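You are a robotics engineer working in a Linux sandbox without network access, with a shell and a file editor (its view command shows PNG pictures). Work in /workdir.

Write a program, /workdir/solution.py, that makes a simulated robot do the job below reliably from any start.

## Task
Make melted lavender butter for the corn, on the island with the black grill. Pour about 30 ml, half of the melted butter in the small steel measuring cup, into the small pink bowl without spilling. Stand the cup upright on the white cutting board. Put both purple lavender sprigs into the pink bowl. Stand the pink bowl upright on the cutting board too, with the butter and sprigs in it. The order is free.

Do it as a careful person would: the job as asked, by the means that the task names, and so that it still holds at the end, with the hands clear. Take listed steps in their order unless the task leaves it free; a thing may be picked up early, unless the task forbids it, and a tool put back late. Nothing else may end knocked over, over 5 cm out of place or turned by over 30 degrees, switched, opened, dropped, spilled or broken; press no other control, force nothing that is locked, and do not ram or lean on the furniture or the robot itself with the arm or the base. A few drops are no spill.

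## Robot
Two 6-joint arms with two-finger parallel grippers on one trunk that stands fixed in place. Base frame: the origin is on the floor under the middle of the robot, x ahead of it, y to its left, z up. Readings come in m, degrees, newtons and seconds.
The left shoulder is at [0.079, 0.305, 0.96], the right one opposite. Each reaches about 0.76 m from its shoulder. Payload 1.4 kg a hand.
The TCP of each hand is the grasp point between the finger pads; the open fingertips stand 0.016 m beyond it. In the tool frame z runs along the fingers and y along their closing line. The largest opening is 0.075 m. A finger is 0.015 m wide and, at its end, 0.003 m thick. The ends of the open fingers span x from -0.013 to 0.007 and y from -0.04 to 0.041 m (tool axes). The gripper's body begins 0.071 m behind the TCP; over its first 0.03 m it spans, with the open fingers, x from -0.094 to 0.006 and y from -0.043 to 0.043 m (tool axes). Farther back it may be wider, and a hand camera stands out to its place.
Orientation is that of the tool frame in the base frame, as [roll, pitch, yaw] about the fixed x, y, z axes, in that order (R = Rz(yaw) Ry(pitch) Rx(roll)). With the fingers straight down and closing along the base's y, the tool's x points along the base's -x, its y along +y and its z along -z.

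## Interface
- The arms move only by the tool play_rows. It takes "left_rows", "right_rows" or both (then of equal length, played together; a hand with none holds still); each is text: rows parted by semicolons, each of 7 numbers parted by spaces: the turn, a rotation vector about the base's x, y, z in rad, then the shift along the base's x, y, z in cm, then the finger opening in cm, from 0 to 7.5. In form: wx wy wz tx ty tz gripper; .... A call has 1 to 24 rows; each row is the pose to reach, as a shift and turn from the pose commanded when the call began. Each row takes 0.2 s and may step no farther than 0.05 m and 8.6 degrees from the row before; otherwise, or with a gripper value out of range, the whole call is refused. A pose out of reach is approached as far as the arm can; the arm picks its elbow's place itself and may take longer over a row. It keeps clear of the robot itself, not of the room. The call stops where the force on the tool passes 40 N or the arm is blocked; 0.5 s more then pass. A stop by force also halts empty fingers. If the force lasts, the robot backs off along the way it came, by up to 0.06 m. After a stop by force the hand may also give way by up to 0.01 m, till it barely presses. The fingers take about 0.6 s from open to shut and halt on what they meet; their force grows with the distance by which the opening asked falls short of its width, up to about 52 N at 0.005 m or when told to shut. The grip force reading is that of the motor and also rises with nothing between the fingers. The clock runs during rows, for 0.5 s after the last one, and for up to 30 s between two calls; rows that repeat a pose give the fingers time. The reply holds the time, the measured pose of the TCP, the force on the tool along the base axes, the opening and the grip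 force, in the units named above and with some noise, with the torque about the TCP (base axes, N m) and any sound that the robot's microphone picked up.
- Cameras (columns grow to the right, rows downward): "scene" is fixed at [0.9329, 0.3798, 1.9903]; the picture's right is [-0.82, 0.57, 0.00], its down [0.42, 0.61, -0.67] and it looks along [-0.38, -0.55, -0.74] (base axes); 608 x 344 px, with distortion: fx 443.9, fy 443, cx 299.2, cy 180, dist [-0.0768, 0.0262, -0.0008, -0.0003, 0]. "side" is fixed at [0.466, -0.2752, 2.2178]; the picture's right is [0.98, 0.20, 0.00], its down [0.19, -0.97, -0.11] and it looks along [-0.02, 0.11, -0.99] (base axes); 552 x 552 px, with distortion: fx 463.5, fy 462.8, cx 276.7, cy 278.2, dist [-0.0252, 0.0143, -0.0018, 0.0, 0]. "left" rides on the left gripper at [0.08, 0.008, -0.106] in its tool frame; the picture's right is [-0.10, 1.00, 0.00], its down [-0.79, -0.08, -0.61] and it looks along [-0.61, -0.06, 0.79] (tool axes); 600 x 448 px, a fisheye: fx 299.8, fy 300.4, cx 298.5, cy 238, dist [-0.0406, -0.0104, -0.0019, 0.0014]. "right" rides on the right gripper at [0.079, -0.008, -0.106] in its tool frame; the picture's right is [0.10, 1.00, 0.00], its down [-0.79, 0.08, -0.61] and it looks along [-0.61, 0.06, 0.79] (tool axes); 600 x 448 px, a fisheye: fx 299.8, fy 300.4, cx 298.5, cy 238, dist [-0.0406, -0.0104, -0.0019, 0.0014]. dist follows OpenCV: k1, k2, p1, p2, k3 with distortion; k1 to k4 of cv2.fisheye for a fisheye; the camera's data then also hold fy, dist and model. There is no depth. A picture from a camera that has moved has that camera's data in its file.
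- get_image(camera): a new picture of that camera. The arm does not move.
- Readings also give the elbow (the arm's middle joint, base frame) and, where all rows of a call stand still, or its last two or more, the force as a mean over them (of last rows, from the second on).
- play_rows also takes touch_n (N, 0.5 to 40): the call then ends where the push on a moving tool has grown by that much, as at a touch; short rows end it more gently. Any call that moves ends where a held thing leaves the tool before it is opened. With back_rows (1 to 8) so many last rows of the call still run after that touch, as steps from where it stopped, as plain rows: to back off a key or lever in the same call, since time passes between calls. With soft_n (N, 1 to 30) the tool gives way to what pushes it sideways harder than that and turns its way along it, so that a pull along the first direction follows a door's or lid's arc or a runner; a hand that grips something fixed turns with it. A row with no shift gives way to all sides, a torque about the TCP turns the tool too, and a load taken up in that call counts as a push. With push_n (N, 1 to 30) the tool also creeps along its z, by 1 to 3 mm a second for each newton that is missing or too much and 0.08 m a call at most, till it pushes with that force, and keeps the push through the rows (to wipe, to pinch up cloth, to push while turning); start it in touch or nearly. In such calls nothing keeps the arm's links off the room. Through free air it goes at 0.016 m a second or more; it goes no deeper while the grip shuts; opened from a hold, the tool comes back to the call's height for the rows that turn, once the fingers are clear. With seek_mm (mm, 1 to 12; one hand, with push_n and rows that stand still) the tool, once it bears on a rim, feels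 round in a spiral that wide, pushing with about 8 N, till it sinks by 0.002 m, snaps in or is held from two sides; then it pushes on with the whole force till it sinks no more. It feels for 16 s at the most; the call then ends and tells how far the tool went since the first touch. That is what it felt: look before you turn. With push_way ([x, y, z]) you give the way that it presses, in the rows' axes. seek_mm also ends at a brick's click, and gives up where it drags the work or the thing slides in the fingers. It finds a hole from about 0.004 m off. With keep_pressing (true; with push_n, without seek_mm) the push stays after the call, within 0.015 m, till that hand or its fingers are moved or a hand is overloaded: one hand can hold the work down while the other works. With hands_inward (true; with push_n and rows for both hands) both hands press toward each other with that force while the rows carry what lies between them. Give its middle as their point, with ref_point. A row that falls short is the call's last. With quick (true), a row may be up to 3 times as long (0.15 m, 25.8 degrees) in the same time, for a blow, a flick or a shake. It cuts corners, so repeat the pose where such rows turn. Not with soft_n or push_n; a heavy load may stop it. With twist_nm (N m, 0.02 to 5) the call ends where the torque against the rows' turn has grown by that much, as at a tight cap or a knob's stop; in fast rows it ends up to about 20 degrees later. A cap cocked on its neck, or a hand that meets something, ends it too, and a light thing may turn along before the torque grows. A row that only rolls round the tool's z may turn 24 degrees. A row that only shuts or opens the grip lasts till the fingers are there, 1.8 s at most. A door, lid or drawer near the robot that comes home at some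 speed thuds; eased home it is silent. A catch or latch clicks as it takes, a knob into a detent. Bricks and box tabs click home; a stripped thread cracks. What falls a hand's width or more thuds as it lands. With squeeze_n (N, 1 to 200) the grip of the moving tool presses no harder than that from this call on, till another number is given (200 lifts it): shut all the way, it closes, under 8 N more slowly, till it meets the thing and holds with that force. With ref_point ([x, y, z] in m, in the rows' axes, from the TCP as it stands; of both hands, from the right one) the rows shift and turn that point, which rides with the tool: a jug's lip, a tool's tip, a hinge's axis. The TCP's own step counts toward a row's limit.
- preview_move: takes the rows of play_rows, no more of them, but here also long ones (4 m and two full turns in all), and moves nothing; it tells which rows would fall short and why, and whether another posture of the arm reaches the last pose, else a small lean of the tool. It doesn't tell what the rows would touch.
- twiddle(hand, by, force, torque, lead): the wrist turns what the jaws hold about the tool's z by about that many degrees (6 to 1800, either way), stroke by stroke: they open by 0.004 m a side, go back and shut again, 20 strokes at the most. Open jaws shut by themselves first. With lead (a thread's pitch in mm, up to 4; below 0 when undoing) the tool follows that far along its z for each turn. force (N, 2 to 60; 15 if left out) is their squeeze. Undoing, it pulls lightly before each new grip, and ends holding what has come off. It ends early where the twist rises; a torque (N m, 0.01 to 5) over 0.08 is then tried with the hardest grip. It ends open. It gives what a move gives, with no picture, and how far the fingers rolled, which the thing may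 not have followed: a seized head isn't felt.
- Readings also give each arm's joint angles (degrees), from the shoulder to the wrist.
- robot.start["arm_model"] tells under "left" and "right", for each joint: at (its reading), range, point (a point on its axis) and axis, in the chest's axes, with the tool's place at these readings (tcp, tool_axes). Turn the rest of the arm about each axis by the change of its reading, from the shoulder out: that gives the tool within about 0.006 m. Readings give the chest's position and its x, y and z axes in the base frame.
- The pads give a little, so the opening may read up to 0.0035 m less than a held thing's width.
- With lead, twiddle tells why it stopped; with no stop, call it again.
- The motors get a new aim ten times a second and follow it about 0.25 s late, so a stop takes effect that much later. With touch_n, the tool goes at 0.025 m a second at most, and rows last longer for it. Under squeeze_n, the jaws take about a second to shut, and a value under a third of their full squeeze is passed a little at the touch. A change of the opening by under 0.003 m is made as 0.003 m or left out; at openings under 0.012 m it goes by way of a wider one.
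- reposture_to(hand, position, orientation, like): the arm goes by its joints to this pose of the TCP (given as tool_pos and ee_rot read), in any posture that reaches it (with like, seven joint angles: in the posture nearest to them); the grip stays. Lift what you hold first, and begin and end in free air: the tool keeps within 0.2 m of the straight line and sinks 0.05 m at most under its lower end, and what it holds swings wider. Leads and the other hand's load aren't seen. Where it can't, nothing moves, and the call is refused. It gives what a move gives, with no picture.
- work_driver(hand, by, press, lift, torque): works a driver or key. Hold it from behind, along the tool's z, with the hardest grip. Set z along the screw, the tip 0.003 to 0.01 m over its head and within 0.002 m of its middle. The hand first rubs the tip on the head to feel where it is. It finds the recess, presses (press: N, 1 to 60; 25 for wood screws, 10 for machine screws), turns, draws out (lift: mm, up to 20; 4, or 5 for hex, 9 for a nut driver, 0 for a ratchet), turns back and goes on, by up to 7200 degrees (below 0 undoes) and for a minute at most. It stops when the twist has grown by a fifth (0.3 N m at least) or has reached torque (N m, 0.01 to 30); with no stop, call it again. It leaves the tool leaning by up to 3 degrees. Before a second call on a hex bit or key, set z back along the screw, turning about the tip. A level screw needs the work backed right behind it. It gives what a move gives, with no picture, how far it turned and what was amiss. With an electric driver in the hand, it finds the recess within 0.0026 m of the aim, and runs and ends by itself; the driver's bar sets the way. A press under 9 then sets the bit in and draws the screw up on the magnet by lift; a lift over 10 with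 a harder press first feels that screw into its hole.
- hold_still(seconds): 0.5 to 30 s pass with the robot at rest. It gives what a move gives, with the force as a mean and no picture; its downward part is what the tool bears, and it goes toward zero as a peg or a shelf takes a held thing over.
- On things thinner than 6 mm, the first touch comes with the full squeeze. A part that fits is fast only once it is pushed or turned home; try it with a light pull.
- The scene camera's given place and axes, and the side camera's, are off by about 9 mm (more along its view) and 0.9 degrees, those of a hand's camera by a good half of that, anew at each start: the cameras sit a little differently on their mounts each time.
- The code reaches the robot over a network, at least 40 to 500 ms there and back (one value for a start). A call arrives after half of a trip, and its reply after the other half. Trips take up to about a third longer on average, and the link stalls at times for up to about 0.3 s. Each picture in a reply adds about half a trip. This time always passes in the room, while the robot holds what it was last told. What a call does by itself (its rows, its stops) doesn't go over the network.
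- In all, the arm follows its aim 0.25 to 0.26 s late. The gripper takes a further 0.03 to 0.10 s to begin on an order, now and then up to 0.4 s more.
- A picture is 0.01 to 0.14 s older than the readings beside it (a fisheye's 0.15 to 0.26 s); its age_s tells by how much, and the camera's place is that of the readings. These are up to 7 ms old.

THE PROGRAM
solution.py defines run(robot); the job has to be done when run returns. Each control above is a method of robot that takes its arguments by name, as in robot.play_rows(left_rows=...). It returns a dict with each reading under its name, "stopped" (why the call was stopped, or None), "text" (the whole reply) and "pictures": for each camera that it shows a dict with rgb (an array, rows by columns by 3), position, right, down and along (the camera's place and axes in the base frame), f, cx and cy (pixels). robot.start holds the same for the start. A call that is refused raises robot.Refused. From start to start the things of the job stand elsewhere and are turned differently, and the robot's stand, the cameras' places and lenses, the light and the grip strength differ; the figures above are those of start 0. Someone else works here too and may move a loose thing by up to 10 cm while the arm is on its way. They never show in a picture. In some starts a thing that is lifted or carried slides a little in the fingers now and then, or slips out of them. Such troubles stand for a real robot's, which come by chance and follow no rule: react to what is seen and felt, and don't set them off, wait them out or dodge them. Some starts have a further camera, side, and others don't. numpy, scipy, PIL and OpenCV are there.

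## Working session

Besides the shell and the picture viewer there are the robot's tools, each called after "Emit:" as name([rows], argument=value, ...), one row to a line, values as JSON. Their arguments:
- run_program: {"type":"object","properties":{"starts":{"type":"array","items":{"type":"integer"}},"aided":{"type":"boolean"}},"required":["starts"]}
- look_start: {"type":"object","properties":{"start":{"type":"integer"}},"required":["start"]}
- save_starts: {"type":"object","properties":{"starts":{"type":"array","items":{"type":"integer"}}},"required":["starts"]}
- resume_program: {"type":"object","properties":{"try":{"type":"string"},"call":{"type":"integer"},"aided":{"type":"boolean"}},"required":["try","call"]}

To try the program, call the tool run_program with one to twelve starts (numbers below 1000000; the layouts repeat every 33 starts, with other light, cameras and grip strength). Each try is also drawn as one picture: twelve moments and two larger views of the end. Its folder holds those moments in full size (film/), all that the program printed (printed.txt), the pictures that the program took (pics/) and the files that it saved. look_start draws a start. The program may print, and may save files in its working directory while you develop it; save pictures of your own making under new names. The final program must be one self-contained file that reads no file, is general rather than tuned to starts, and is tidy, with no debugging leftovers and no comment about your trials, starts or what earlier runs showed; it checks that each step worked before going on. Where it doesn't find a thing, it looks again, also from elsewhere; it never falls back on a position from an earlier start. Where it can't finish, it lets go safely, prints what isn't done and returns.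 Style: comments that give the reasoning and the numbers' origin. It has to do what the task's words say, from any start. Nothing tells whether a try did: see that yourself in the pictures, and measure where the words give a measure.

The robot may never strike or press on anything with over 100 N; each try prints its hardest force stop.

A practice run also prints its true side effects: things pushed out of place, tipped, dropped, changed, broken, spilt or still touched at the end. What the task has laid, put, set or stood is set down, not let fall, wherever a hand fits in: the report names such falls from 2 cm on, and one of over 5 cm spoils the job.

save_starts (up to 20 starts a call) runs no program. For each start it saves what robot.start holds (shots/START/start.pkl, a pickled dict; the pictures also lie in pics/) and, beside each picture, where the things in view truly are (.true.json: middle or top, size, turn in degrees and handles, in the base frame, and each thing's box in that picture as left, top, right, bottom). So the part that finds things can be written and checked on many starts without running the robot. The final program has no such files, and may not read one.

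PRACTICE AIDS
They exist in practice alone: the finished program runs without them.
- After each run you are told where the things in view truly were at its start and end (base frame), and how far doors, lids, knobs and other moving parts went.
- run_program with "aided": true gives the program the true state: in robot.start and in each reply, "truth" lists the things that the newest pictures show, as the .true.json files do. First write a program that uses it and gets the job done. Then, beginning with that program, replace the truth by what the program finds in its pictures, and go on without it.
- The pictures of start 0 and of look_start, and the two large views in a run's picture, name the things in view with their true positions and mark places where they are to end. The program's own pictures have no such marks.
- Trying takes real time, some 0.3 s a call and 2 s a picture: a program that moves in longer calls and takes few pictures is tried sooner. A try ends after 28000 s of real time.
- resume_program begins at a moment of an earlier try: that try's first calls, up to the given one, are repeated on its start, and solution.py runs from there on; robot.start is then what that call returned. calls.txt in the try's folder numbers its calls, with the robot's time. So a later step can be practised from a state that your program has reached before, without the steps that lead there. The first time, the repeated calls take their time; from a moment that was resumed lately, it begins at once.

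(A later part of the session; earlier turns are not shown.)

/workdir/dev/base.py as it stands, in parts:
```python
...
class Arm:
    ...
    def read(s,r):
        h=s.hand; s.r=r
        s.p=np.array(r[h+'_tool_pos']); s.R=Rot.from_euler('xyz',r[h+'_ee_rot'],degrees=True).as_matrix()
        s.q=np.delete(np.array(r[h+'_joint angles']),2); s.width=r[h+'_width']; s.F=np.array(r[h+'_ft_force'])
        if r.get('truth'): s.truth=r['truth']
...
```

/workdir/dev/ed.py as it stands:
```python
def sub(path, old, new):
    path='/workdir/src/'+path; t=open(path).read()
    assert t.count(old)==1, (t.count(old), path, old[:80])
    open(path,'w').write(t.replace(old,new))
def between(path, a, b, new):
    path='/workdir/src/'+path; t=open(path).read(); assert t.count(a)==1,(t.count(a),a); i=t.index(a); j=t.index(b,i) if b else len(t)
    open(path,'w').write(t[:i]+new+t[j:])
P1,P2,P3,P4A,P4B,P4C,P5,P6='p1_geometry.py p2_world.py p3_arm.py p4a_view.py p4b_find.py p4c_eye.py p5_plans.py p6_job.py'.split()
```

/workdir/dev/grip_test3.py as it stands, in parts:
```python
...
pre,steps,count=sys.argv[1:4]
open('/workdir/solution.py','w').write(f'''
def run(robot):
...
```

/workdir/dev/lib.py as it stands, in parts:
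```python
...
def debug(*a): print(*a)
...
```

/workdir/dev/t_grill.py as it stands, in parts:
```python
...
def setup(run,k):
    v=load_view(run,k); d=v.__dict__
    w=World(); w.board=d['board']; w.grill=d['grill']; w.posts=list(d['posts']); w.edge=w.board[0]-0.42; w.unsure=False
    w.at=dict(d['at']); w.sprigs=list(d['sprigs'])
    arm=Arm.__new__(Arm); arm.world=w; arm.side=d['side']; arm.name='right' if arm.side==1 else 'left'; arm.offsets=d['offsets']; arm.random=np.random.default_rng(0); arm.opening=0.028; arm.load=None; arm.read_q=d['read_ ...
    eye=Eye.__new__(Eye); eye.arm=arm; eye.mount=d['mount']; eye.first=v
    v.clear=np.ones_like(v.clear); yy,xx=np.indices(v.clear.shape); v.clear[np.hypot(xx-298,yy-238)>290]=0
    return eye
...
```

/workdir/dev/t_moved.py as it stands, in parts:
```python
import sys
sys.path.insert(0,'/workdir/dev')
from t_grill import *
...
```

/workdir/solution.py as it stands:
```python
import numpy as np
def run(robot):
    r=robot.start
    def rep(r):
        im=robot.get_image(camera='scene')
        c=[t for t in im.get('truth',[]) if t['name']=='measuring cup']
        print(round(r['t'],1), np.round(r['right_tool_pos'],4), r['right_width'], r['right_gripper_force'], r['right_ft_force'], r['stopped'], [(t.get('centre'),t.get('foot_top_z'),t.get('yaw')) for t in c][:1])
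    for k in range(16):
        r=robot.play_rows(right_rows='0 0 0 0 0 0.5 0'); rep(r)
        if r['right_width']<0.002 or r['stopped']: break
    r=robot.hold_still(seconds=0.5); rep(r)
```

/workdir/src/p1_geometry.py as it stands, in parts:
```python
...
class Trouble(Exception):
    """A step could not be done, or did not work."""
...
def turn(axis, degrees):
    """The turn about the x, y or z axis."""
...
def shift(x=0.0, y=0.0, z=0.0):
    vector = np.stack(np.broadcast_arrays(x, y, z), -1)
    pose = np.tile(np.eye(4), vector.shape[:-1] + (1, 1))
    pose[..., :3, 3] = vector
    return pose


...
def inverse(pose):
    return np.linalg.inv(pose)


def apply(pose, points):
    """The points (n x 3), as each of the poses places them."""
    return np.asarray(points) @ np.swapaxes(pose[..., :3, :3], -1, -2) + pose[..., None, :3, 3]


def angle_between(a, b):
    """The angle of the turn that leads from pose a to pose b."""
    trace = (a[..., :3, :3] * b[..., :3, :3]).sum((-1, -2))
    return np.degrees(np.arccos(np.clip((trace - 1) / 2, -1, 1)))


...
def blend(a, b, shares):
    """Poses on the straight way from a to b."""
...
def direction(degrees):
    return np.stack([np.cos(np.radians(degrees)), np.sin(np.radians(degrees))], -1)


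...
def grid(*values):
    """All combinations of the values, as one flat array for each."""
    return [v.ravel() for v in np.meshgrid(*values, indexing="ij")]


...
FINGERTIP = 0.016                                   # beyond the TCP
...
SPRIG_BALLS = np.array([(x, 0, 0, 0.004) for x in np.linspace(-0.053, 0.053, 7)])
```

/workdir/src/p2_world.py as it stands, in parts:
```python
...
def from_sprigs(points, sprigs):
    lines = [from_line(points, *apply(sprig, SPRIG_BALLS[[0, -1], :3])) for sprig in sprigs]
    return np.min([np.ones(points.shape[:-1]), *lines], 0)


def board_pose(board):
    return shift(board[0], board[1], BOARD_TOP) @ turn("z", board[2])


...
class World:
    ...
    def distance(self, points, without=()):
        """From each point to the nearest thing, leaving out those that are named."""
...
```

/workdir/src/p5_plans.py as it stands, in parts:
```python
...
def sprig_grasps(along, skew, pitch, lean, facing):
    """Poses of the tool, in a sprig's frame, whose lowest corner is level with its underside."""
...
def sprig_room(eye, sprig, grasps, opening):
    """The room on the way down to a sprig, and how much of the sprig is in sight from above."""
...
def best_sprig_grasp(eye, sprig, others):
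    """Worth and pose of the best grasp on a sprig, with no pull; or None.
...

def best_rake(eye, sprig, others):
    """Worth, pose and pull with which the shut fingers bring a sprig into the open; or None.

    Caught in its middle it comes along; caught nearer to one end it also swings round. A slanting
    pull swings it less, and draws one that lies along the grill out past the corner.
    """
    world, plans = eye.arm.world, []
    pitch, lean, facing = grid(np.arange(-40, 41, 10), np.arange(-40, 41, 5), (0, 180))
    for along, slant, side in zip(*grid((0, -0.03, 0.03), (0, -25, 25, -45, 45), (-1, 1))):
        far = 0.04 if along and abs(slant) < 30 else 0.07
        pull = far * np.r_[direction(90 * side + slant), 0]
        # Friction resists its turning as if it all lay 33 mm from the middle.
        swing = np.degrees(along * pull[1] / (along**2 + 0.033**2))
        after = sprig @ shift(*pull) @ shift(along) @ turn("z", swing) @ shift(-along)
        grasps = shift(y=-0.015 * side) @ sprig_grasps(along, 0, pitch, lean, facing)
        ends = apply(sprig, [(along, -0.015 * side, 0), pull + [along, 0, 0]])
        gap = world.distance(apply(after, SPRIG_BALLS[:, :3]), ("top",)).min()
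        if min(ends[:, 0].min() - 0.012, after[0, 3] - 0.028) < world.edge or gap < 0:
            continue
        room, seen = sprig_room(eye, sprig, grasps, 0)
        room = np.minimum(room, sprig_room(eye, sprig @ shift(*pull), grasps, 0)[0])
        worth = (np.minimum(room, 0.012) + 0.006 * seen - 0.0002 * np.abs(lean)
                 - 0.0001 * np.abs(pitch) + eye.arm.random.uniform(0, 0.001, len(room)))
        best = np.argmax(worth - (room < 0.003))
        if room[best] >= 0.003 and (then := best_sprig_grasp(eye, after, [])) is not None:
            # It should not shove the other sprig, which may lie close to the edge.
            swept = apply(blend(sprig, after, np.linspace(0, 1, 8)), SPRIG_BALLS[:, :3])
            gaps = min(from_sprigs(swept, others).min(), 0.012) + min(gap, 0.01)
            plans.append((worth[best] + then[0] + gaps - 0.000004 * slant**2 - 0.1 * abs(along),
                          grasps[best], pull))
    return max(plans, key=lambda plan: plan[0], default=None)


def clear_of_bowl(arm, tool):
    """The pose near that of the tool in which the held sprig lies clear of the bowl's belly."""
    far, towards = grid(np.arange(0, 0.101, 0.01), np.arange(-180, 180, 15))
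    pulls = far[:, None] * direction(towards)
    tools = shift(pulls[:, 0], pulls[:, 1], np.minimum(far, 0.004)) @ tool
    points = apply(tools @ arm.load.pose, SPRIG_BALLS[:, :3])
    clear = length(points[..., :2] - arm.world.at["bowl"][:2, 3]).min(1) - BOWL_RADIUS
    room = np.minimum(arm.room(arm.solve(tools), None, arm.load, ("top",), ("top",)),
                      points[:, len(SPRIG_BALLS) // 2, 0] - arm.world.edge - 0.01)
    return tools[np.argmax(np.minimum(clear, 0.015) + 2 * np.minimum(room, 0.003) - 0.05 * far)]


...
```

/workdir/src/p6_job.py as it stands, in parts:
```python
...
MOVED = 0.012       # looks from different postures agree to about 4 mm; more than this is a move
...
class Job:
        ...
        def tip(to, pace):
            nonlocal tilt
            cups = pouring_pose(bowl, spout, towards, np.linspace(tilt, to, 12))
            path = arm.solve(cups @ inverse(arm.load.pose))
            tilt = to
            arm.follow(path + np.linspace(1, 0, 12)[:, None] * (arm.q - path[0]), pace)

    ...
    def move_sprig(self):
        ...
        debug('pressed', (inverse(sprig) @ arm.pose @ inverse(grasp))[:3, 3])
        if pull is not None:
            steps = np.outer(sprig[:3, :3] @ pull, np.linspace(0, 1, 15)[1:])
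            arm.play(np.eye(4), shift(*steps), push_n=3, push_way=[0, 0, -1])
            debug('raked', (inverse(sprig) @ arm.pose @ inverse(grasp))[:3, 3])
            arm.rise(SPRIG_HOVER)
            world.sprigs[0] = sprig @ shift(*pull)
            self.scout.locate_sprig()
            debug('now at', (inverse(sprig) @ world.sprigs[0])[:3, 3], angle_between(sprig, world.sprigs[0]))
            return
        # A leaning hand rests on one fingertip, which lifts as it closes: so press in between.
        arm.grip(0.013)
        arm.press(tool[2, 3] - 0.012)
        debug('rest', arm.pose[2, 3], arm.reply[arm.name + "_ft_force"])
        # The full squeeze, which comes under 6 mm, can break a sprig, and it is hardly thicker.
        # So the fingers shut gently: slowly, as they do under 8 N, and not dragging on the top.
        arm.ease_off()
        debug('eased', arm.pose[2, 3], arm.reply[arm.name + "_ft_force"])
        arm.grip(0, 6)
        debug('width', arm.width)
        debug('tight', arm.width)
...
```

Emit:
resume_program(try="082_start471", call=60, aided=true)

```text
start 471: the program ran to its end; ended at 151 s after 34 calls; force stops 0; side effects: measuring cup is still touched; picture: runs/084_start471/film.png
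truly, at the start (base frame, m): measuring cup middle [0.516, -0.175, 0.946], turned -164.0 degrees; small bowl middle [0.534, 0.034, 0.957], turned -96.0 degrees; cutting board top [0.766, -0.152, 0.924], turned 90.0 degrees; lavender sprig middle [0.377, 0.145, 0.924], turned -180.0 degrees; pink bowl top [0.534, 0.034, 0.927], turned -96.0 degrees; lavender sprig middle [0.37, 0.066, 0.924], turned 73.0 degrees; corn cob middle [0.478, 0.348, 1.077], turned -90.0 degrees; corn cob middle [0.554, 0.376, 1.076], turned 90.0 degrees; dish towel middle [0.499, -0.454, 0.938], its own corners [[0.574, -0.417, 0.934], [0.573, -0.488, 0.927], [0.592, -0.487, 0.939], [0.604, -0.44, 0.926]], 20% lying open; grill plate middle [0.592, 0.378, 1.048], turned 90.0 degrees; electric grill middle [0.592, 0.378, 0.98], turned 90.0 degrees; chicken drumstick middle [0.629, 0.296, 1.066]; jar cap middle [0.575, -0.359, 1.032], turned 117.0 degrees; lavender jar middle [0.575, -0.359, 0.976], turned 117.0 degrees; teaspoon middle [0.375, -0.083, 0.928], turned -83.0 degrees; chicken thigh middle [0.653, 0.468, 1.066]
truly, at the end (base frame, m): measuring cup middle [0.528, -0.168, 1.05], turned -156.0 degrees; small bowl middle [0.534, 0.034, 0.957], turned -96.0 degrees; cutting board top [0.766, -0.152, 0.924], turned 90.0 degrees; lavender sprig middle [0.377, 0.145, 0.924], turned -180.0 degrees; pink bowl top [0.534, 0.034, 0.927], turned -96.0 degrees; lavender sprig middle [0.37, 0.066, 0.924], turned 73.0 degrees; jar cap middle [0.575, -0.359, 1.032], turned 117.0 degrees; teaspoon middle [0.375, -0.083, 0.928], turned -83.0 degrees; lavender jar middle [0.575, -0.359, 0.976], turned 117.0 degrees; cutting board middle [0.766, -0.152, 0.922], turned 89.0 degrees; dish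 towel middle [0.499, -0.454, 0.938], its own corners [[0.574, -0.417, 0.934], [0.573, -0.488, 0.927], [0.592, -0.487, 0.939], [0.604, -0.44, 0.926]], 20% lying open; large mug middle [0.676, -0.51, 0.982], turned -54.0 degrees; corn cob middle [0.478, 0.348, 1.077], turned -90.0 degrees; chicken drumstick middle [0.629, 0.296, 1.066]
136.5 [ 0.5337 -0.1337  0.9971] 0.0067 50.5 [-0.4, -1.3, -2.8] None [([0.516, -0.17, 0.981], [0.951, 1.01], -165.0)]
137.4 [ 0.5333 -0.1333  1.0022] 0.0067 49.8 [0.3, 0.1, -2.9] None [([0.516, -0.171, 0.986], [0.956, 1.015], -165.0)]
138.3 [ 0.535  -0.1328  1.01  ] 0.0067 50.1 [-2.7, -0.2, -3.5] None [([0.518, -0.17, 0.993], [0.963, 1.024], -165.0)]
139.2 [ 0.5347 -0.1326  1.0141] 0.0067 50.5 [-0.8, -1.1, -4.1] None [([0.518, -0.17, 0.997], [0.967, 1.028], -165.0)]
140.0 [ 0.5351 -0.1324  1.0198] 0.0067 50.0 [-1.4, 0.1, -4.3] None [([0.518, -0.17, 1.003], [0.973, 1.034], -165.0)]
140.9 [ 0.5349 -0.1325  1.025 ] 0.0067 49.4 [-1.8, -0.2, -3.5] None [([0.518, -0.17, 1.008], [0.978, 1.039], -165.0)]
141.9 [ 0.536  -0.1333  1.0325] 0.0067 50.2 [0.7, 0.7, -3.1] None [([0.519, -0.169, 1.016], [0.985, 1.046], -165.0)]
142.7 [ 0.5343 -0.1333  1.0361] 0.0048 25.2 [-5.3, -3.1, -4.2] None [([0.528, -0.168, 1.002], [0.953, 1.051], -156.0)]
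143.6 [ 0.5347 -0.1329  1.0417] 0.0038 50.3 [-5.9, -1.7, -5.8] None [([0.529, -0.168, 1.007], [0.958, 1.056], -156.0)]
144.4 [ 0.5346 -0.1335  1.0479] 0.0038 50.1 [4.0, 1.2, -0.9] None [([0.529, -0.168, 1.013], [0.964, 1.062], -156.0)]
145.3 [ 0.5338 -0.1336  1.0551] 0.0038 50.1 [-3.7, -0.1, -4.6] None [([0.528, -0.168, 1.02], [0.971, 1.07], -156.0)]
146.2 [ 0.5336 -0.1329  1.0611] 0.0038 49.9 [-3.0, 0.2, -4.6] None [([0.528, -0.168, 1.026], [0.977, 1.076], -156.0)]
147.1 [ 0.5333 -0.1329  1.067 ] 0.0038 50.4 [-3.1, -0.7, -3.2] None [([0.528, -0.168, 1.032], [0.982, 1.082], -156.0)]
147.9 [ 0.5335 -0.1334  1.0745] 0.0038 49.9 [-6.7, -1.4, -4.9] None [([0.528, -0.168, 1.04], [0.99, 1.09], -156.0)]
148.8 [ 0.5334 -0.1333  1.079 ] 0.0038 50.2 [-6.5, -1.3, -5.1] None [([0.528, -0.168, 1.045], [0.995, 1.095], -156.0)]
149.6 [ 0.5334 -0.1335  1.0843] 0.0038 50.2 [-6.1, -1.1, -3.9] None [([0.528, -0.168, 1.05], [1.0, 1.1], -156.0)]
150.8 [ 0.5335 -0.1335  1.0844] 0.0038 50.0 [-4.6, -1.3, -4.8] None [([0.528, -0.168, 1.05], [1.0, 1.1], -156.0)]
```

```bash
cd /workdir; cat > dev/slide_test.py <<'EOF'
import sys
open('/workdir/solution.py','w').write('''
import numpy as np
def run(robot):
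    r=robot.start; H=%r; DEEPER=%s; STEP=%s
    def rep(r,show=True):
        im=robot.get_image(camera='scene')
        c=[t for t in im.get('truth',[]) if t['name']=='measuring cup'][0]
        if show: print(round(r['t'],1), np.round(r[H+'_tool_pos'],4), r[H+'_width'], r[H+'_gripper_force'], r['stopped'], 'rel',np.round(1000*(np.array(c['centre'])-r[H+'_tool_pos'])),np.round(1000*(np.array(c['foot_top_z'])-r[H+'_tool_pos'][2])),c.get('yaw'))
    play=lambda t,**k: robot.play_rows(**{H+'_rows':t},**k)
    if DEEPER: r=play('0 0 0 0 0 %%f 3.4'%%(-DEEPER/10))
    r=play(';'.join(['0 0 0 0 0 0 0']*3),squeeze_n=200); rep(r)
    w=r[H+'_width']; z0=r[H+'_tool_pos'][2]; k=0
    while r[H+'_tool_pos'][2]<z0+0.12 and k<14:
        k+=1
        r=play(';'.join('0 0 0 0 0 %%f 0'%%(STEP*(i+1)) for i in range(4))); rep(r)
        if r[H+'_width']<0.002 or r['stopped']: break
'''%(sys.argv[1],sys.argv[2],sys.argv[3]))
EOF
python3 dev/slide_test.py right 4 0.5
```

```text
(no output)
```

Emit:
resume_program(try="082_start471", call=55, aided=true)

```text
start 471: the program ran to its end; ended at 129 s after 5 calls; force stops 0; side effects: none; picture: runs/085_start471/film.png
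truly, at the start (base frame, m): measuring cup middle [0.516, -0.175, 0.946], turned -164.0 degrees; small bowl middle [0.534, 0.034, 0.957], turned -96.0 degrees; cutting board top [0.766, -0.152, 0.924], turned 90.0 degrees; lavender sprig middle [0.377, 0.145, 0.924], turned -180.0 degrees; pink bowl top [0.534, 0.034, 0.927], turned -96.0 degrees; lavender sprig middle [0.37, 0.066, 0.924], turned 73.0 degrees; corn cob middle [0.478, 0.348, 1.077], turned -90.0 degrees; corn cob middle [0.554, 0.376, 1.076], turned 90.0 degrees; dish towel middle [0.499, -0.454, 0.938], its own corners [[0.574, -0.417, 0.934], [0.573, -0.488, 0.927], [0.592, -0.487, 0.939], [0.604, -0.44, 0.926]], 20% lying open; grill plate middle [0.592, 0.378, 1.048], turned 90.0 degrees; electric grill middle [0.592, 0.378, 0.98], turned 90.0 degrees; chicken drumstick middle [0.629, 0.296, 1.066]; jar cap middle [0.575, -0.359, 1.032], turned 117.0 degrees; lavender jar middle [0.575, -0.359, 0.976], turned 117.0 degrees; teaspoon middle [0.375, -0.083, 0.928], turned -83.0 degrees; chicken thigh middle [0.653, 0.468, 1.066]
truly, at the end (base frame, m): measuring cup middle [0.516, -0.174, 0.946], turned -163.0 degrees; small bowl middle [0.534, 0.034, 0.957], turned -96.0 degrees; cutting board top [0.766, -0.152, 0.924], turned 90.0 degrees; lavender sprig middle [0.377, 0.145, 0.924], turned -180.0 degrees; pink bowl top [0.534, 0.034, 0.927], turned -96.0 degrees; lavender sprig middle [0.37, 0.066, 0.924], turned 73.0 degrees; teaspoon middle [0.375, -0.083, 0.928], turned -83.0 degrees; jar cap middle [0.575, -0.359, 1.032], turned 117.0 degrees; lavender jar middle [0.575, -0.359, 0.976], turned 117.0 degrees; cutting board middle [0.766, -0.152, 0.922], turned 89.0 degrees; dish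 towel middle [0.499, -0.454, 0.938], its own corners [[0.574, -0.417, 0.934], [0.573, -0.488, 0.927], [0.592, -0.487, 0.939], [0.604, -0.44, 0.926]], 20% lying open; large mug middle [0.676, -0.51, 0.982], turned -54.0 degrees; corn cob middle [0.478, 0.348, 1.077], turned -90.0 degrees; chicken drumstick middle [0.629, 0.296, 1.066]
127.9 [ 0.5314 -0.135   0.9866] 0.0 36.4 None rel [-15. -39. -41.] [-67. -15.] -163.0
129.4 [ 0.5322 -0.1335  1.0019] 0.0 36.2 None rel [-16. -40. -56.] [-82. -30.] -163.0
```

Emit:
resume_program(try="082_start471", call=57, aided=true)

```text
start 471: the program ran to its end; ended at 138 s after 11 calls; force stops 0; side effects: none; picture: runs/086_start471/film.png
truly, at the start (base frame, m): measuring cup middle [0.516, -0.175, 0.946], turned -164.0 degrees; small bowl middle [0.534, 0.034, 0.957], turned -96.0 degrees; cutting board top [0.766, -0.152, 0.924], turned 90.0 degrees; lavender sprig middle [0.377, 0.145, 0.924], turned -180.0 degrees; pink bowl top [0.534, 0.034, 0.927], turned -96.0 degrees; lavender sprig middle [0.37, 0.066, 0.924], turned 73.0 degrees; corn cob middle [0.478, 0.348, 1.077], turned -90.0 degrees; corn cob middle [0.554, 0.376, 1.076], turned 90.0 degrees; dish towel middle [0.499, -0.454, 0.938], its own corners [[0.574, -0.417, 0.934], [0.573, -0.488, 0.927], [0.592, -0.487, 0.939], [0.604, -0.44, 0.926]], 20% lying open; grill plate middle [0.592, 0.378, 1.048], turned 90.0 degrees; electric grill middle [0.592, 0.378, 0.98], turned 90.0 degrees; chicken drumstick middle [0.629, 0.296, 1.066]; jar cap middle [0.575, -0.359, 1.032], turned 117.0 degrees; lavender jar middle [0.575, -0.359, 0.976], turned 117.0 degrees; teaspoon middle [0.375, -0.083, 0.928], turned -83.0 degrees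; chicken thigh middle [0.653, 0.468, 1.066]
truly, at the end (base frame, m): measuring cup middle [0.522, -0.149, 0.946], turned -137.0 degrees; small bowl middle [0.534, 0.034, 0.957], turned -96.0 degrees; cutting board top [0.766, -0.152, 0.924], turned 90.0 degrees; lavender sprig middle [0.377, 0.145, 0.924], turned -180.0 degrees; pink bowl top [0.534, 0.034, 0.927], turned -96.0 degrees; lavender sprig middle [0.37, 0.066, 0.924], turned 73.0 degrees; teaspoon middle [0.375, -0.083, 0.928], turned -83.0 degrees; jar cap middle [0.575, -0.359, 1.032], turned 117.0 degrees; lavender jar middle [0.575, -0.359, 0.976], turned 117.0 degrees; cutting board middle [0.766, -0.152, 0.922], turned 89.0 degrees; dish towel middle [0.499, -0.454, 0.938], its own corners [[0.574, -0.417, 0.934], [0.573, -0.488, 0.927], [0.592, -0.487, 0.939], [0.604, -0.44, 0.926]], 20% lying open; large mug middle [0.676, -0.51, 0.982], turned -54.0 degrees; corn cob middle [0.478, 0.348, 1.077], turned -90.0 degrees; chicken drumstick middle [0.629, 0.296, 1.066]
131.6 [ 0.5346 -0.135   0.9592] 0.0082 49.5 None rel [-21. -35. -12.] [-41.  16.] -168.0
133.1 [ 0.5269 -0.1355  0.9619] 0.0082 50.0 None rel [-21. -36. -12.] [-43.  19.] -168.0
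134.6 [ 0.5266 -0.1355  0.9766] 0.0082 49.7 None rel [-21. -36. -13.] [-45.  20.] -169.0
136.1 [ 0.5273 -0.136   0.9954] 0.0082 49.9 None rel [-21. -36. -12.] [-45.  21.] -169.0
138.2 [ 0.5308 -0.1349  1.0216] 0.0 36.5 stopped in row 4 (right hand): the held thing left the tool; the commanded pose is now the measured one rel [ -9. -14. -76.] [-102.  -50.] -137.0
```

```bash
cd /workdir; python3 - <<'EOF'
import sys,re
sys.path.insert(0,'/workdir/dev')
from ed import *
s=open(P5).read()
a=s.index('def best_rake('); b=s.index('def clear_of_bowl(')
new='''def best_rake(eye, sprig, others):
    """Worth, pose and pull with which the shut fingers bring a sprig into the open; or None.

    Caught in its middle it comes along; caught nearer to one end it also swings round. A slanting
    pull swings it less, and draws one that lies along the grill out past the corner.
    """
    world, plans = eye.arm.world, []
    # Where there is no room to come down well behind it, leaning fingers drag it by its top.
    pitch, lean, facing, behind = grid(np.arange(-40, 41, 10), np.arange(-40, 41, 5), (0, 180),
                                       (0.015, 0.007))
    before = world.distance(apply(sprig, SPRIG_BALLS[:, :3]), ("top",))
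    for along, slant, side in zip(*grid((0, -0.028, 0.028, -0.04, 0.04), (0, -25, 25, -45, 45),
                                        (-1, 1))):
        far = 0.04 if along and abs(slant) < 30 else 0.07
        pull = far * np.r_[direction(90 * side + slant), 0]
        # Friction resists its turning as if it all lay 33 mm from the middle.
        swing = np.degrees(along * pull[1] / (along**2 + 0.033**2))
        after = sprig @ shift(*pull) @ shift(along) @ turn("z", swing) @ shift(-along)
        grasps = shift(y=-behind * side) @ sprig_grasps(along, 0, pitch, lean, facing)
        ends = apply(sprig, [(along, -0.015 * side, 0), pull + [along, 0, 0]])
        # An end that swings against something only slides along it.
        gaps = world.distance(apply(after, SPRIG_BALLS[:, :3]), ("top",))
        if min(ends[:, 0].min() - 0.012, after[0, 3] - 0.028) < world.edge or gaps.min() < -0.012:
            continue
        room, seen = sprig_room(eye, sprig, grasps, 0)
        room = np.minimum(room, sprig_room(eye, sprig @ shift(*pull), grasps, 0)[0])
        worth = (np.minimum(room, 0.012) + 0.006 * seen + 1.5 * behind - 0.0002 * np.abs(lean)
                 - 0.0001 * np.abs(pitch) + eye.arm.random.uniform(0, 0.001, len(room)))
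        best = np.argmax(worth - (room < 0.003))
        if room[best] < 0.003:
            continue
        # A stroke that only gains room, for another stroke, is the last choice.
        gain, then = np.mean(gaps - before), best_sprig_grasp(eye, after, [])
        if then is None and gain < 0.012:
            continue
        # It should not shove the other sprig, which may lie close to the edge.
        swept = apply(blend(sprig, after, np.linspace(0, 1, 8)), SPRIG_BALLS[:, :3])
        plans.append((worth[best] + (gain - 0.1 if then is None else then[0])
                      + min(from_sprigs(swept, others).min(), 0.012) + min(gaps.min(), 0.01)
                      - 0.000004 * slant**2 - 0.1 * abs(along), grasps[best], pull))
    return max(plans, key=lambda plan: plan[0], default=None)


'''
open(P5,'w').write(s[:a]+new+s[b:])
EOF
cat > dev/t_moved3.py <<'EOF'
import sys
sys.path.insert(0,'/workdir/dev')
from t_moved import *
def chain(eye,sprig):
    out=[]
    for step in range(4):
        if best_sprig_grasp(eye,sprig,[]) is not None: return out
        if (p:=best_rake(eye,sprig,[])) is None: return out+['none']
        _,g,pull=p; tip=apply(g,[(0,0,FINGERTIP)])[0]; along=min((0,-0.028,0.028,-0.04,0.04),key=lambda a:abs(a-tip[0]))
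        out.append((round(1000*tip[0]),round(1000*tip[1]),(1000*pull[:2]).round().tolist(),(-np.degrees(np.arcsin(g[2,:2]))).round().tolist()))
        swing=np.degrees(along*pull[1]/(along**2+0.033**2))
        sprig=sprig@shift(*pull)@shift(along)@turn('z',swing)@shift(-along)
    return out+['long']
part=int(sys.argv[1])
for r,k in (('080_start461',44),('063_start445',None),('080_start453',None),('040_start401',None))[part::2]:
    if k is None: k=int([l for l in open(f'{ROOT}/runs/{r}/log.txt') if '] world' in l][0].split(']')[0].split('v')[-1])
    eye=setup(r,k); w=eye.arm.world
    w.at['cup']=board_pose(w.board)@shift(-0.03,-0.15)@turn('z',-90); w.at['bowl']=board_pose(w.board)@shift(-0.075,-0.02)
    for dx,dy,yaw in ((-0.161,-0.190,1),(-0.13,-0.195,0),(-0.11,-0.19,180),(-0.19,-0.185,-20),(-0.215,-0.17,-40),(-0.14,-0.225,40)):
        sp=shift(*w.grill[:2],0.924)@turn('z',w.grill[2])@shift(dx,dy)@turn('z',yaw)
        t=time.time(); c=chain(eye,sp); print(r,eye.arm.side,w.grill[1].round(2),dx,dy,yaw,w.distance(apply(sp,SPRIG_BALLS[:,:3]),('top',)).min().round(3),c,round(time.time()-t,1))
EOF
(python3 dev/t_moved3.py 0 > /tmp/a0 & python3 dev/t_moved3.py 1 > /tmp/a1; wait); cat /tmp/a0 /tmp/a1
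```

```text
080_start461 -1 0.95 -0.161 -0.19 1 0.003 ['none'] 0.5
080_start461 -1 0.95 -0.13 -0.195 0 0.009 ['none'] 0.6
080_start461 -1 0.95 -0.11 -0.19 180 0.004 ['none'] 0.3
080_start461 -1 0.95 -0.19 -0.185 -20 0.005 ['none'] 0.8
080_start461 -1 0.95 -0.215 -0.17 -40 0.005 ['none'] 0.5
080_start461 -1 0.95 -0.14 -0.225 40 0.005 [] 0.1
080_start453 1 0.13 -0.161 -0.19 1 0.003 ['none'] 0.6
080_start453 1 0.13 -0.13 -0.195 0 0.009 ['none'] 0.9
080_start453 1 0.13 -0.11 -0.19 180 0.004 ['none'] 0.4
080_start453 1 0.13 -0.19 -0.185 -20 0.005 ['none'] 1.1
080_start453 1 0.13 -0.215 -0.17 -40 0.005 ['none'] 0.8
080_start453 1 0.13 -0.14 -0.225 40 0.005 [] 0.2
063_start445 1 -0.06 -0.161 -0.19 1 0.003 ['none'] 0.9
063_start445 1 -0.06 -0.13 -0.195 0 0.009 ['none'] 1.2
063_start445 1 -0.06 -0.11 -0.19 180 0.004 ['none'] 0.6
063_start445 1 -0.06 -0.19 -0.185 -20 0.005 ['none'] 0.9
063_start445 1 -0.06 -0.215 -0.17 -40 0.005 ['none'] 0.8
063_start445 1 -0.06 -0.14 -0.225 40 0.005 [(5, 14, [0.0, -70.0], [38.0, -15.0])] 6.2
040_start401 1 0.13 -0.161 -0.19 1 0.003 ['none'] 0.7
040_start401 1 0.13 -0.13 -0.195 0 0.009 ['none'] 1.0
040_start401 1 0.13 -0.11 -0.19 180 0.004 ['none'] 0.5
040_start401 1 0.13 -0.19 -0.185 -20 0.005 ['none'] 1.0
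040_start401 1 0.13 -0.215 -0.17 -40 0.005 ['none'] 0.5
040_start401 1 0.13 -0.14 -0.225 40 0.005 [] 0.1Traceback (most recent call last):
  File "<stdin>", line 4, in <module>
FileNotFoundError: [Errno 2] No such file or directory: 'p5_plans.py'
```

```bash
cd /workdir; python3 - <<'EOF'
P5='/workdir/src/p5_plans.py'
s=open(P5).read()
a=s.index('def best_rake('); b=s.index('def clear_of_bowl(')
new='''def best_rake(eye, sprig, others):
    """Worth, pose and pull with which the shut fingers bring a sprig into the open; or None.

    Caught in its middle it comes along; caught nearer to one end it also swings round. A slanting
    pull swings it less, and draws one that lies along the grill out past the corner.
    """
    world, plans = eye.arm.world, []
    # Where there is no room to come down well behind it, leaning fingers drag it by its top.
    pitch, lean, facing, behind = grid(np.arange(-40, 41, 10), np.arange(-40, 41, 5), (0, 180),
                                       (0.015, 0.007))
    before = world.distance(apply(sprig, SPRIG_BALLS[:, :3]), ("top",))
    for along, slant, side in zip(*grid((0, -0.028, 0.028, -0.04, 0.04), (0, -25, 25, -45, 45),
                                        (-1, 1))):
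        far = 0.04 if along and abs(slant) < 30 else 0.07
        pull = far * np.r_[direction(90 * side + slant), 0]
        # Friction resists its turning as if it all lay 33 mm from the middle.
        swing = np.degrees(along * pull[1] / (along**2 + 0.033**2))
        after = sprig @ shift(*pull) @ shift(along) @ turn("z", swing) @ shift(-along)
        grasps = shift(y=-behind * side) @ sprig_grasps(along, 0, pitch, lean, facing)
        ends = apply(sprig, [(along, -0.015 * side, 0), pull + [along, 0, 0]])
        # An end that swings against something only slides along it.
        gaps = world.distance(apply(after, SPRIG_BALLS[:, :3]), ("top",))
        if min(ends[:, 0].min() - 0.012, after[0, 3] - 0.028) < world.edge or gaps.min() < -0.012:
            continue
        room, seen = sprig_room(eye, sprig, grasps, 0)
        room = np.minimum(room, sprig_room(eye, sprig @ shift(*pull), grasps, 0)[0])
        worth = (np.minimum(room, 0.012) + 0.006 * seen + 1.5 * behind - 0.0002 * np.abs(lean)
                 - 0.0001 * np.abs(pitch) + eye.arm.random.uniform(0, 0.001, len(room)))
        best = np.argmax(worth - (room < 0.003))
        if room[best] < 0.003:
            continue
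        # A stroke that only gains room, for another stroke, is the last choice.
        gain, then = np.mean(gaps - before), best_sprig_grasp(eye, after, [])
        if then is None and gain < 0.012:
            continue
        # It should not shove the other sprig, which may lie close to the edge.
        swept = apply(blend(sprig, after, np.linspace(0, 1, 8)), SPRIG_BALLS[:, :3])
        plans.append((worth[best] + (gain - 0.1 if then is None else then[0])
                      + min(from_sprigs(swept, others).min(), 0.012) + min(gaps.min(), 0.01)
                      - 0.000004 * slant**2 - 0.1 * abs(along), grasps[best], pull))
    return max(plans, key=lambda plan: plan[0], default=None)


'''
open(P5,'w').write(s[:a]+new+s[b:])
EOF
(python3 dev/t_moved3.py 0 > /tmp/a0 & python3 dev/t_moved3.py 1 > /tmp/a1; wait); cat /tmp/a0 /tmp/a1
```

```text
080_start461 -1 0.95 -0.161 -0.19 1 0.003 [(-23, 5, [-49.0, -49.0], [37.0, -20.0])] 2.1
080_start461 -1 0.95 -0.13 -0.195 0 0.009 [(7, 6, [0.0, -70.0], [9.0, -30.0])] 2.3
080_start461 -1 0.95 -0.11 -0.19 180 0.004 ['none'] 0.7
080_start461 -1 0.95 -0.19 -0.185 -20 0.005 [(-47, 14, [49.0, -49.0], [9.0, 30.0])] 2.6
080_start461 -1 0.95 -0.215 -0.17 -40 0.005 [(-47, 14, [49.0, -49.0], [8.0, 35.0])] 1.9
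080_start461 -1 0.95 -0.14 -0.225 40 0.005 [] 0.1
080_start453 1 0.13 -0.161 -0.19 1 0.003 [(-36, 6, [0.0, -40.0], [-8.0, -40.0]), (5, 13, [0.0, -70.0], [36.0, -25.0])] 7.1
080_start453 1 0.13 -0.13 -0.195 0 0.009 [(0, 7, [0.0, -70.0], [-0.0, -30.0])] 4.3
080_start453 1 0.13 -0.11 -0.19 180 0.004 ['none'] 1.4
080_start453 1 0.13 -0.19 -0.185 -20 0.005 [(35, 6, [0.0, -40.0], [9.0, -25.0])] 4.5
080_start453 1 0.13 -0.215 -0.17 -40 0.005 [(-35, 6, [49.0, -49.0], [9.0, 25.0])] 3.1
080_start453 1 0.13 -0.14 -0.225 40 0.005 [] 0.2
063_start445 1 -0.06 -0.161 -0.19 1 0.003 [(-23, 5, [-49.0, -49.0], [37.0, -20.0])] 6.9
063_start445 1 -0.06 -0.13 -0.195 0 0.009 [(7, 6, [0.0, -70.0], [18.0, -25.0])] 6.8
063_start445 1 -0.06 -0.11 -0.19 180 0.004 ['none'] 2.4
063_start445 1 -0.06 -0.19 -0.185 -20 0.005 [(35, 6, [0.0, -40.0], [9.0, -25.0])] 7.8
063_start445 1 -0.06 -0.215 -0.17 -40 0.005 [(-36, 6, [49.0, -49.0], [-8.0, -35.0]), (5, 14, [0.0, -70.0], [38.0, -15.0])] 12.8
063_start445 1 -0.06 -0.14 -0.225 40 0.005 [(5, 14, [0.0, -70.0], [38.0, -15.0])] 16.9
040_start401 1 0.13 -0.161 -0.19 1 0.003 [(-36, 6, [0.0, -40.0], [-8.0, -40.0]), (5, 13, [0.0, -70.0], [36.0, -25.0])] 8.0
040_start401 1 0.13 -0.13 -0.195 0 0.009 [(7, 6, [0.0, -70.0], [9.0, -25.0])] 7.4
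040_start401 1 0.13 -0.11 -0.19 180 0.004 ['none'] 2.9
040_start401 1 0.13 -0.19 -0.185 -20 0.005 [(35, 6, [0.0, -40.0], [9.0, -25.0])] 7.8
040_start401 1 0.13 -0.215 -0.17 -40 0.005 [(-35, 6, [49.0, -49.0], [9.0, 25.0])] 4.3
040_start401 1 0.13 -0.14 -0.225 40 0.005 [] 0.1
```

```bash
cd /workdir; python3 - <<'EOF'
import sys
sys.path.insert(0,'/workdir/dev')
from ed import *
sub(P6,'''            debug('now at', (inverse(sprig) @ world.sprigs[0])[:3, 3], angle_between(sprig, world.sprigs[0]))
            return
''','''            debug('now at', (inverse(sprig) @ world.sprigs[0])[:3, 3], angle_between(sprig, world.sprigs[0]))
            if world.sprigs and from_sprigs(apply(sprig, SPRIG_BALLS[:, :3]), world.sprigs).max() < MOVED:
                raise Trouble("the sprig did not come along")
            return
''')
EOF
grep -n "^MOVED" src/*; sed -n 205,262p src/p6_job.py
```

```text
src/p6_job.py:6:MOVED = 0.012       # looks from different postures agree to about 4 mm; more than this is a move
            self.spot(BOWL if vessel is CUP else CUP, view, passing=True)
            if self.spot(vessel, view, 0.2) is not None and (vessel is BOWL or self.handle_known):
                return
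        raise Trouble(f"the {vessel.name} was not found")

    def loose_sprigs(self, views, near, within):
        """Rating and pose of the sprigs that lie outside the bowl, the clearest first."""
        world, found = self.world, []
        for view in views:
            for rating, pose in find_sprigs(view, near, within):
                middle, camera = pose[:3, 3], view.pose[:3, 3]
                # The glossy grill mirrors them.
                if (inside_grill(middle, world.grill) < 0
                        and not BOWL_RIM.lets_see(middle, camera, world.at["bowl"][:3, 3])):
                    pose[:3, 3] = on_level(view, middle, world.footing(middle) + 0.004)
                    found.append((rating, pose))
        return distinct(found)

    def note_sprigs(self, found):
        self.world.sprigs = [pose for _, pose in found[:2]]

    def spot_sprigs(self, view, within):
        """Notes where a view shows the loose sprigs; tells whether the first was among them."""
        sprigs, marks = self.world.sprigs, SPRIG_BALLS[:, :3]
        found = [pose for _, pose in self.loose_sprigs([view], sprigs[0][:3, 3], within)]
        pairs = sorted((length(apply(new, marks) - apply(old, marks)).mean(), i, j)
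                       for i, old in enumerate(sprigs) for j, new in enumerate(found))
        matched = {}
        for _, i, j in pairs:
            if i not in matched and j not in matched.values():
                matched[i], sprigs[i] = j, found[j]
        if len(sprigs) + len(self.world.laid) < 2:
            sprigs += [new for j, new in enumerate(found) if j not in matched.values()][:1]
        return 0 in matched

    def sweep(self, count, needed=0.0):
        """Looks everywhere till it has seen so many loose sprigs; tells whether it has."""
        world, found = self.world, []
        # The arm works in a strip along the island's edge, so that is where sprigs can lie.
        for x, y in zip(*grid((0.1, 0.28), (0.25, 0.05, -0.15))):
            place = np.array([world.edge + x, world.board[1] + y])
            views = self.tour(surround(place, 0.12, 0), (0.25, 0.42), 2)
            found = distinct(found + [sprig for sprig in self.loose_sprigs(views, place, 0.3)
                                      if sprig[0] > needed])
            if len(found) >= count:
                break
        self.note_sprigs(found)
        return len(found) >= count

    def locate_sprig(self):
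        """Looks for the first loose sprig, and failing that for any; tells whether it saw one."""
        if self.world.sprigs:
            for view in self.search(lambda: self.world.sprigs[0], 0.06, 0):
                self.spot(BOWL, view, passing=True)
                if self.spot_sprigs(view, 0.2):
                    return True
        return self.sweep(1)
```

```bash
cd /workdir; python3 - <<'EOF'
import sys
sys.path.insert(0,'/workdir/dev')
from ed import *
sub(P6,'''            if world.sprigs and from_sprigs(apply''','''            if from_sprigs(apply''')
EOF
python3 dev/build.py; cp solution.py /tmp/sol_087.py
```

```text
(no output)
```

Emit:
run_program(starts=[464,468,472])

```text
start 464: the program ran to its end; ended at 583 s after 290 calls; force stops 0; side effects: none; picture: runs/087_start464/film.png
truly, at the start (base frame, m): measuring cup middle [0.452, 0.531, 0.946], turned -3.0 degrees; small bowl middle [0.484, 0.708, 0.957], turned 90.0 degrees; cutting board top [0.716, 0.498, 0.924], turned 90.0 degrees; lavender sprig middle [0.328, 0.811, 0.924], turned -7.0 degrees; pink bowl top [0.484, 0.708, 0.927], turned 90.0 degrees; lavender sprig middle [0.347, 0.72, 0.924], turned 54.0 degrees; teaspoon middle [0.325, 0.567, 0.928], turned -83.0 degrees; jar cap middle [0.525, 0.291, 1.032], turned 117.0 degrees; lavender jar middle [0.525, 0.291, 0.976], turned 117.0 degrees; dish towel middle [0.449, 0.196, 0.938], its own corners [[0.524, 0.233, 0.934], [0.523, 0.162, 0.927], [0.542, 0.163, 0.939], [0.554, 0.21, 0.926]], 20% lying open
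truly, at the end (base frame, m): measuring cup middle [0.713, 0.312, 0.95], turned -56.0 degrees; small bowl middle [0.652, 0.477, 0.961], turned 59.0 degrees; cutting board top [0.716, 0.498, 0.924], turned 90.0 degrees; lavender sprig middle [0.647, 0.468, 0.964], turned 1.0 degrees; pink bowl top [0.652, 0.477, 0.931], turned 59.0 degrees; lavender sprig middle [0.661, 0.475, 0.963], turned 8.0 degrees; jar cap middle [0.525, 0.291, 1.032], turned 117.0 degrees; cutting board middle [0.716, 0.498, 0.922], turned 89.0 degrees; lavender jar middle [0.525, 0.291, 0.976], turned 117.0 degrees; teaspoon middle [0.325, 0.567, 0.928], turned -83.0 degrees; dish towel middle [0.449, 0.196, 0.938], its own corners [[0.524, 0.233, 0.934], [0.523, 0.162, 0.927], [0.542, 0.163, 0.939], [0.554, 0.21, 0.926]], 20% lying open; large mug middle [0.626, 0.14, 0.982], turned -54.0 degrees
truly, parts that move: left island drawer slides from 0 (shut) to 370 (open) mm: 0 at the start, 0 to 0 on the way, 0 at the end
Could not pour the butter yet: the arm was stopped: stopped in row 13 (left hand): the held thing left the tool; the commanded pose is now the measured one.
Could not put the sprigs into the bowl yet: the arm was stopped: stopped in row 10 (left hand): the held thing left the tool; the commanded pose is now the measured one.

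start 468: the program ran to its end; ended at 1079 s after 511 calls; force stops 0; side effects: none; picture: runs/087_start468/film.png
truly, at the start (base frame, m): measuring cup middle [0.418, 0.516, 0.946], turned 77.0 degrees; small bowl middle [0.484, 0.708, 0.957], turned 90.0 degrees; cutting board top [0.716, 0.498, 0.924], turned 90.0 degrees; lavender sprig middle [0.345, 0.81, 0.924], turned 176.0 degrees; pink bowl top [0.484, 0.708, 0.927], turned 90.0 degrees; lavender sprig middle [0.338, 0.735, 0.924], turned -40.0 degrees; teaspoon middle [0.325, 0.567, 0.928], turned -83.0 degrees; jar cap middle [0.525, 0.291, 1.032], turned 117.0 degrees; lavender jar middle [0.525, 0.291, 0.976], turned 117.0 degrees; dish towel middle [0.449, 0.196, 0.938], its own corners [[0.524, 0.233, 0.934], [0.523, 0.162, 0.927], [0.542, 0.163, 0.939], [0.554, 0.21, 0.926]], 20% lying open
truly, at the end (base frame, m): measuring cup middle [0.659, 0.601, 0.95], turned 75.0 degrees; small bowl middle [0.664, 0.402, 0.961], turned 59.0 degrees; cutting board top [0.716, 0.498, 0.924], turned 90.0 degrees; lavender sprig middle [0.673, 0.399, 0.965], turned 180.0 degrees; pink bowl top [0.664, 0.402, 0.931], turned 59.0 degrees; lavender sprig middle [0.391, 0.658, 0.924], turned -15.0 degrees; jar cap middle [0.525, 0.291, 1.032], turned 117.0 degrees; large mug middle [0.626, 0.14, 0.982], turned -54.0 degrees; dish towel middle [0.449, 0.196, 0.938], its own corners [[0.524, 0.233, 0.934], [0.523, 0.162, 0.927], [0.542, 0.163, 0.939], [0.554, 0.21, 0.926]], 20% lying open; lavender jar middle [0.525, 0.291, 0.976], turned 117.0 degrees; cutting board middle [0.716, 0.498, 0.922], turned 89.0 degrees
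truly, parts that move: left island drawer slides from 0 (shut) to 370 (open) mm: 0 at the start, 0 to 0 on the way, 0 at the end
Could not put the sprigs into the bowl yet: the hand does not get into the bowl.
Could not put the sprigs into the bowl yet: a way leads out of the arm's reach.
Could not put the sprigs into the bowl yet: the fingers hold nothing.
Could not put the sprigs into the bowl yet: no loose sprig was found.
Not sure: a sprig that was laid is seen neither in the bowl nor outside it.

start 472: the program ran to its end; ended at 492 s after 263 calls; force stops 0; side effects: none; picture: runs/087_start472/film.png
truly, at the start (base frame, m): measuring cup middle [0.482, 0.529, 0.946], turned 66.0 degrees; small bowl middle [0.484, 0.708, 0.957], turned 90.0 degrees; cutting board top [0.716, 0.498, 0.924], turned 90.0 degrees; lavender sprig middle [0.327, 0.795, 0.924], turned -180.0 degrees; pink bowl top [0.484, 0.708, 0.927], turned 90.0 degrees; lavender sprig middle [0.341, 0.714, 0.924], turned 115.0 degrees; teaspoon middle [0.325, 0.567, 0.928], turned -83.0 degrees; jar cap middle [0.525, 0.291, 1.032], turned 117.0 degrees; lavender jar middle [0.525, 0.291, 0.976], turned 117.0 degrees; dish towel middle [0.449, 0.196, 0.938], its own corners [[0.524, 0.233, 0.934], [0.523, 0.162, 0.927], [0.542, 0.163, 0.939], [0.554, 0.21, 0.926]], 20% lying open
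truly, at the end (base frame, m): measuring cup middle [0.64, 0.573, 0.95], turned 98.0 degrees; small bowl middle [0.662, 0.373, 0.961], turned 16.0 degrees; cutting board top [0.716, 0.498, 0.924], turned 90.0 degrees; lavender sprig middle [0.654, 0.374, 0.964], turned -142.0 degrees; pink bowl top [0.662, 0.373, 0.931], turned 16.0 degrees; lavender sprig middle [0.677, 0.38, 0.963], turned 10.0 degrees; jar cap middle [0.525, 0.291, 1.032], turned 117.0 degrees; lavender jar middle [0.525, 0.291, 0.976], turned 117.0 degrees; cutting board middle [0.716, 0.498, 0.922], turned 89.0 degrees; large mug middle [0.626, 0.14, 0.982], turned -54.0 degrees; dish towel middle [0.449, 0.196, 0.938], its own corners [[0.524, 0.233, 0.934], [0.523, 0.162, 0.927], [0.542, 0.163, 0.939], [0.554, 0.21, 0.926]], 20% lying open; teaspoon middle [0.325, 0.567, 0.928], turned -83.0 degrees
truly, parts that move: left island drawer slides from 0 (shut) to 370 (open) mm: 0 at the start, 0 to 0 on the way, 0 at the end
Could not put the sprigs into the bowl yet: the fingers hold nothing.
```

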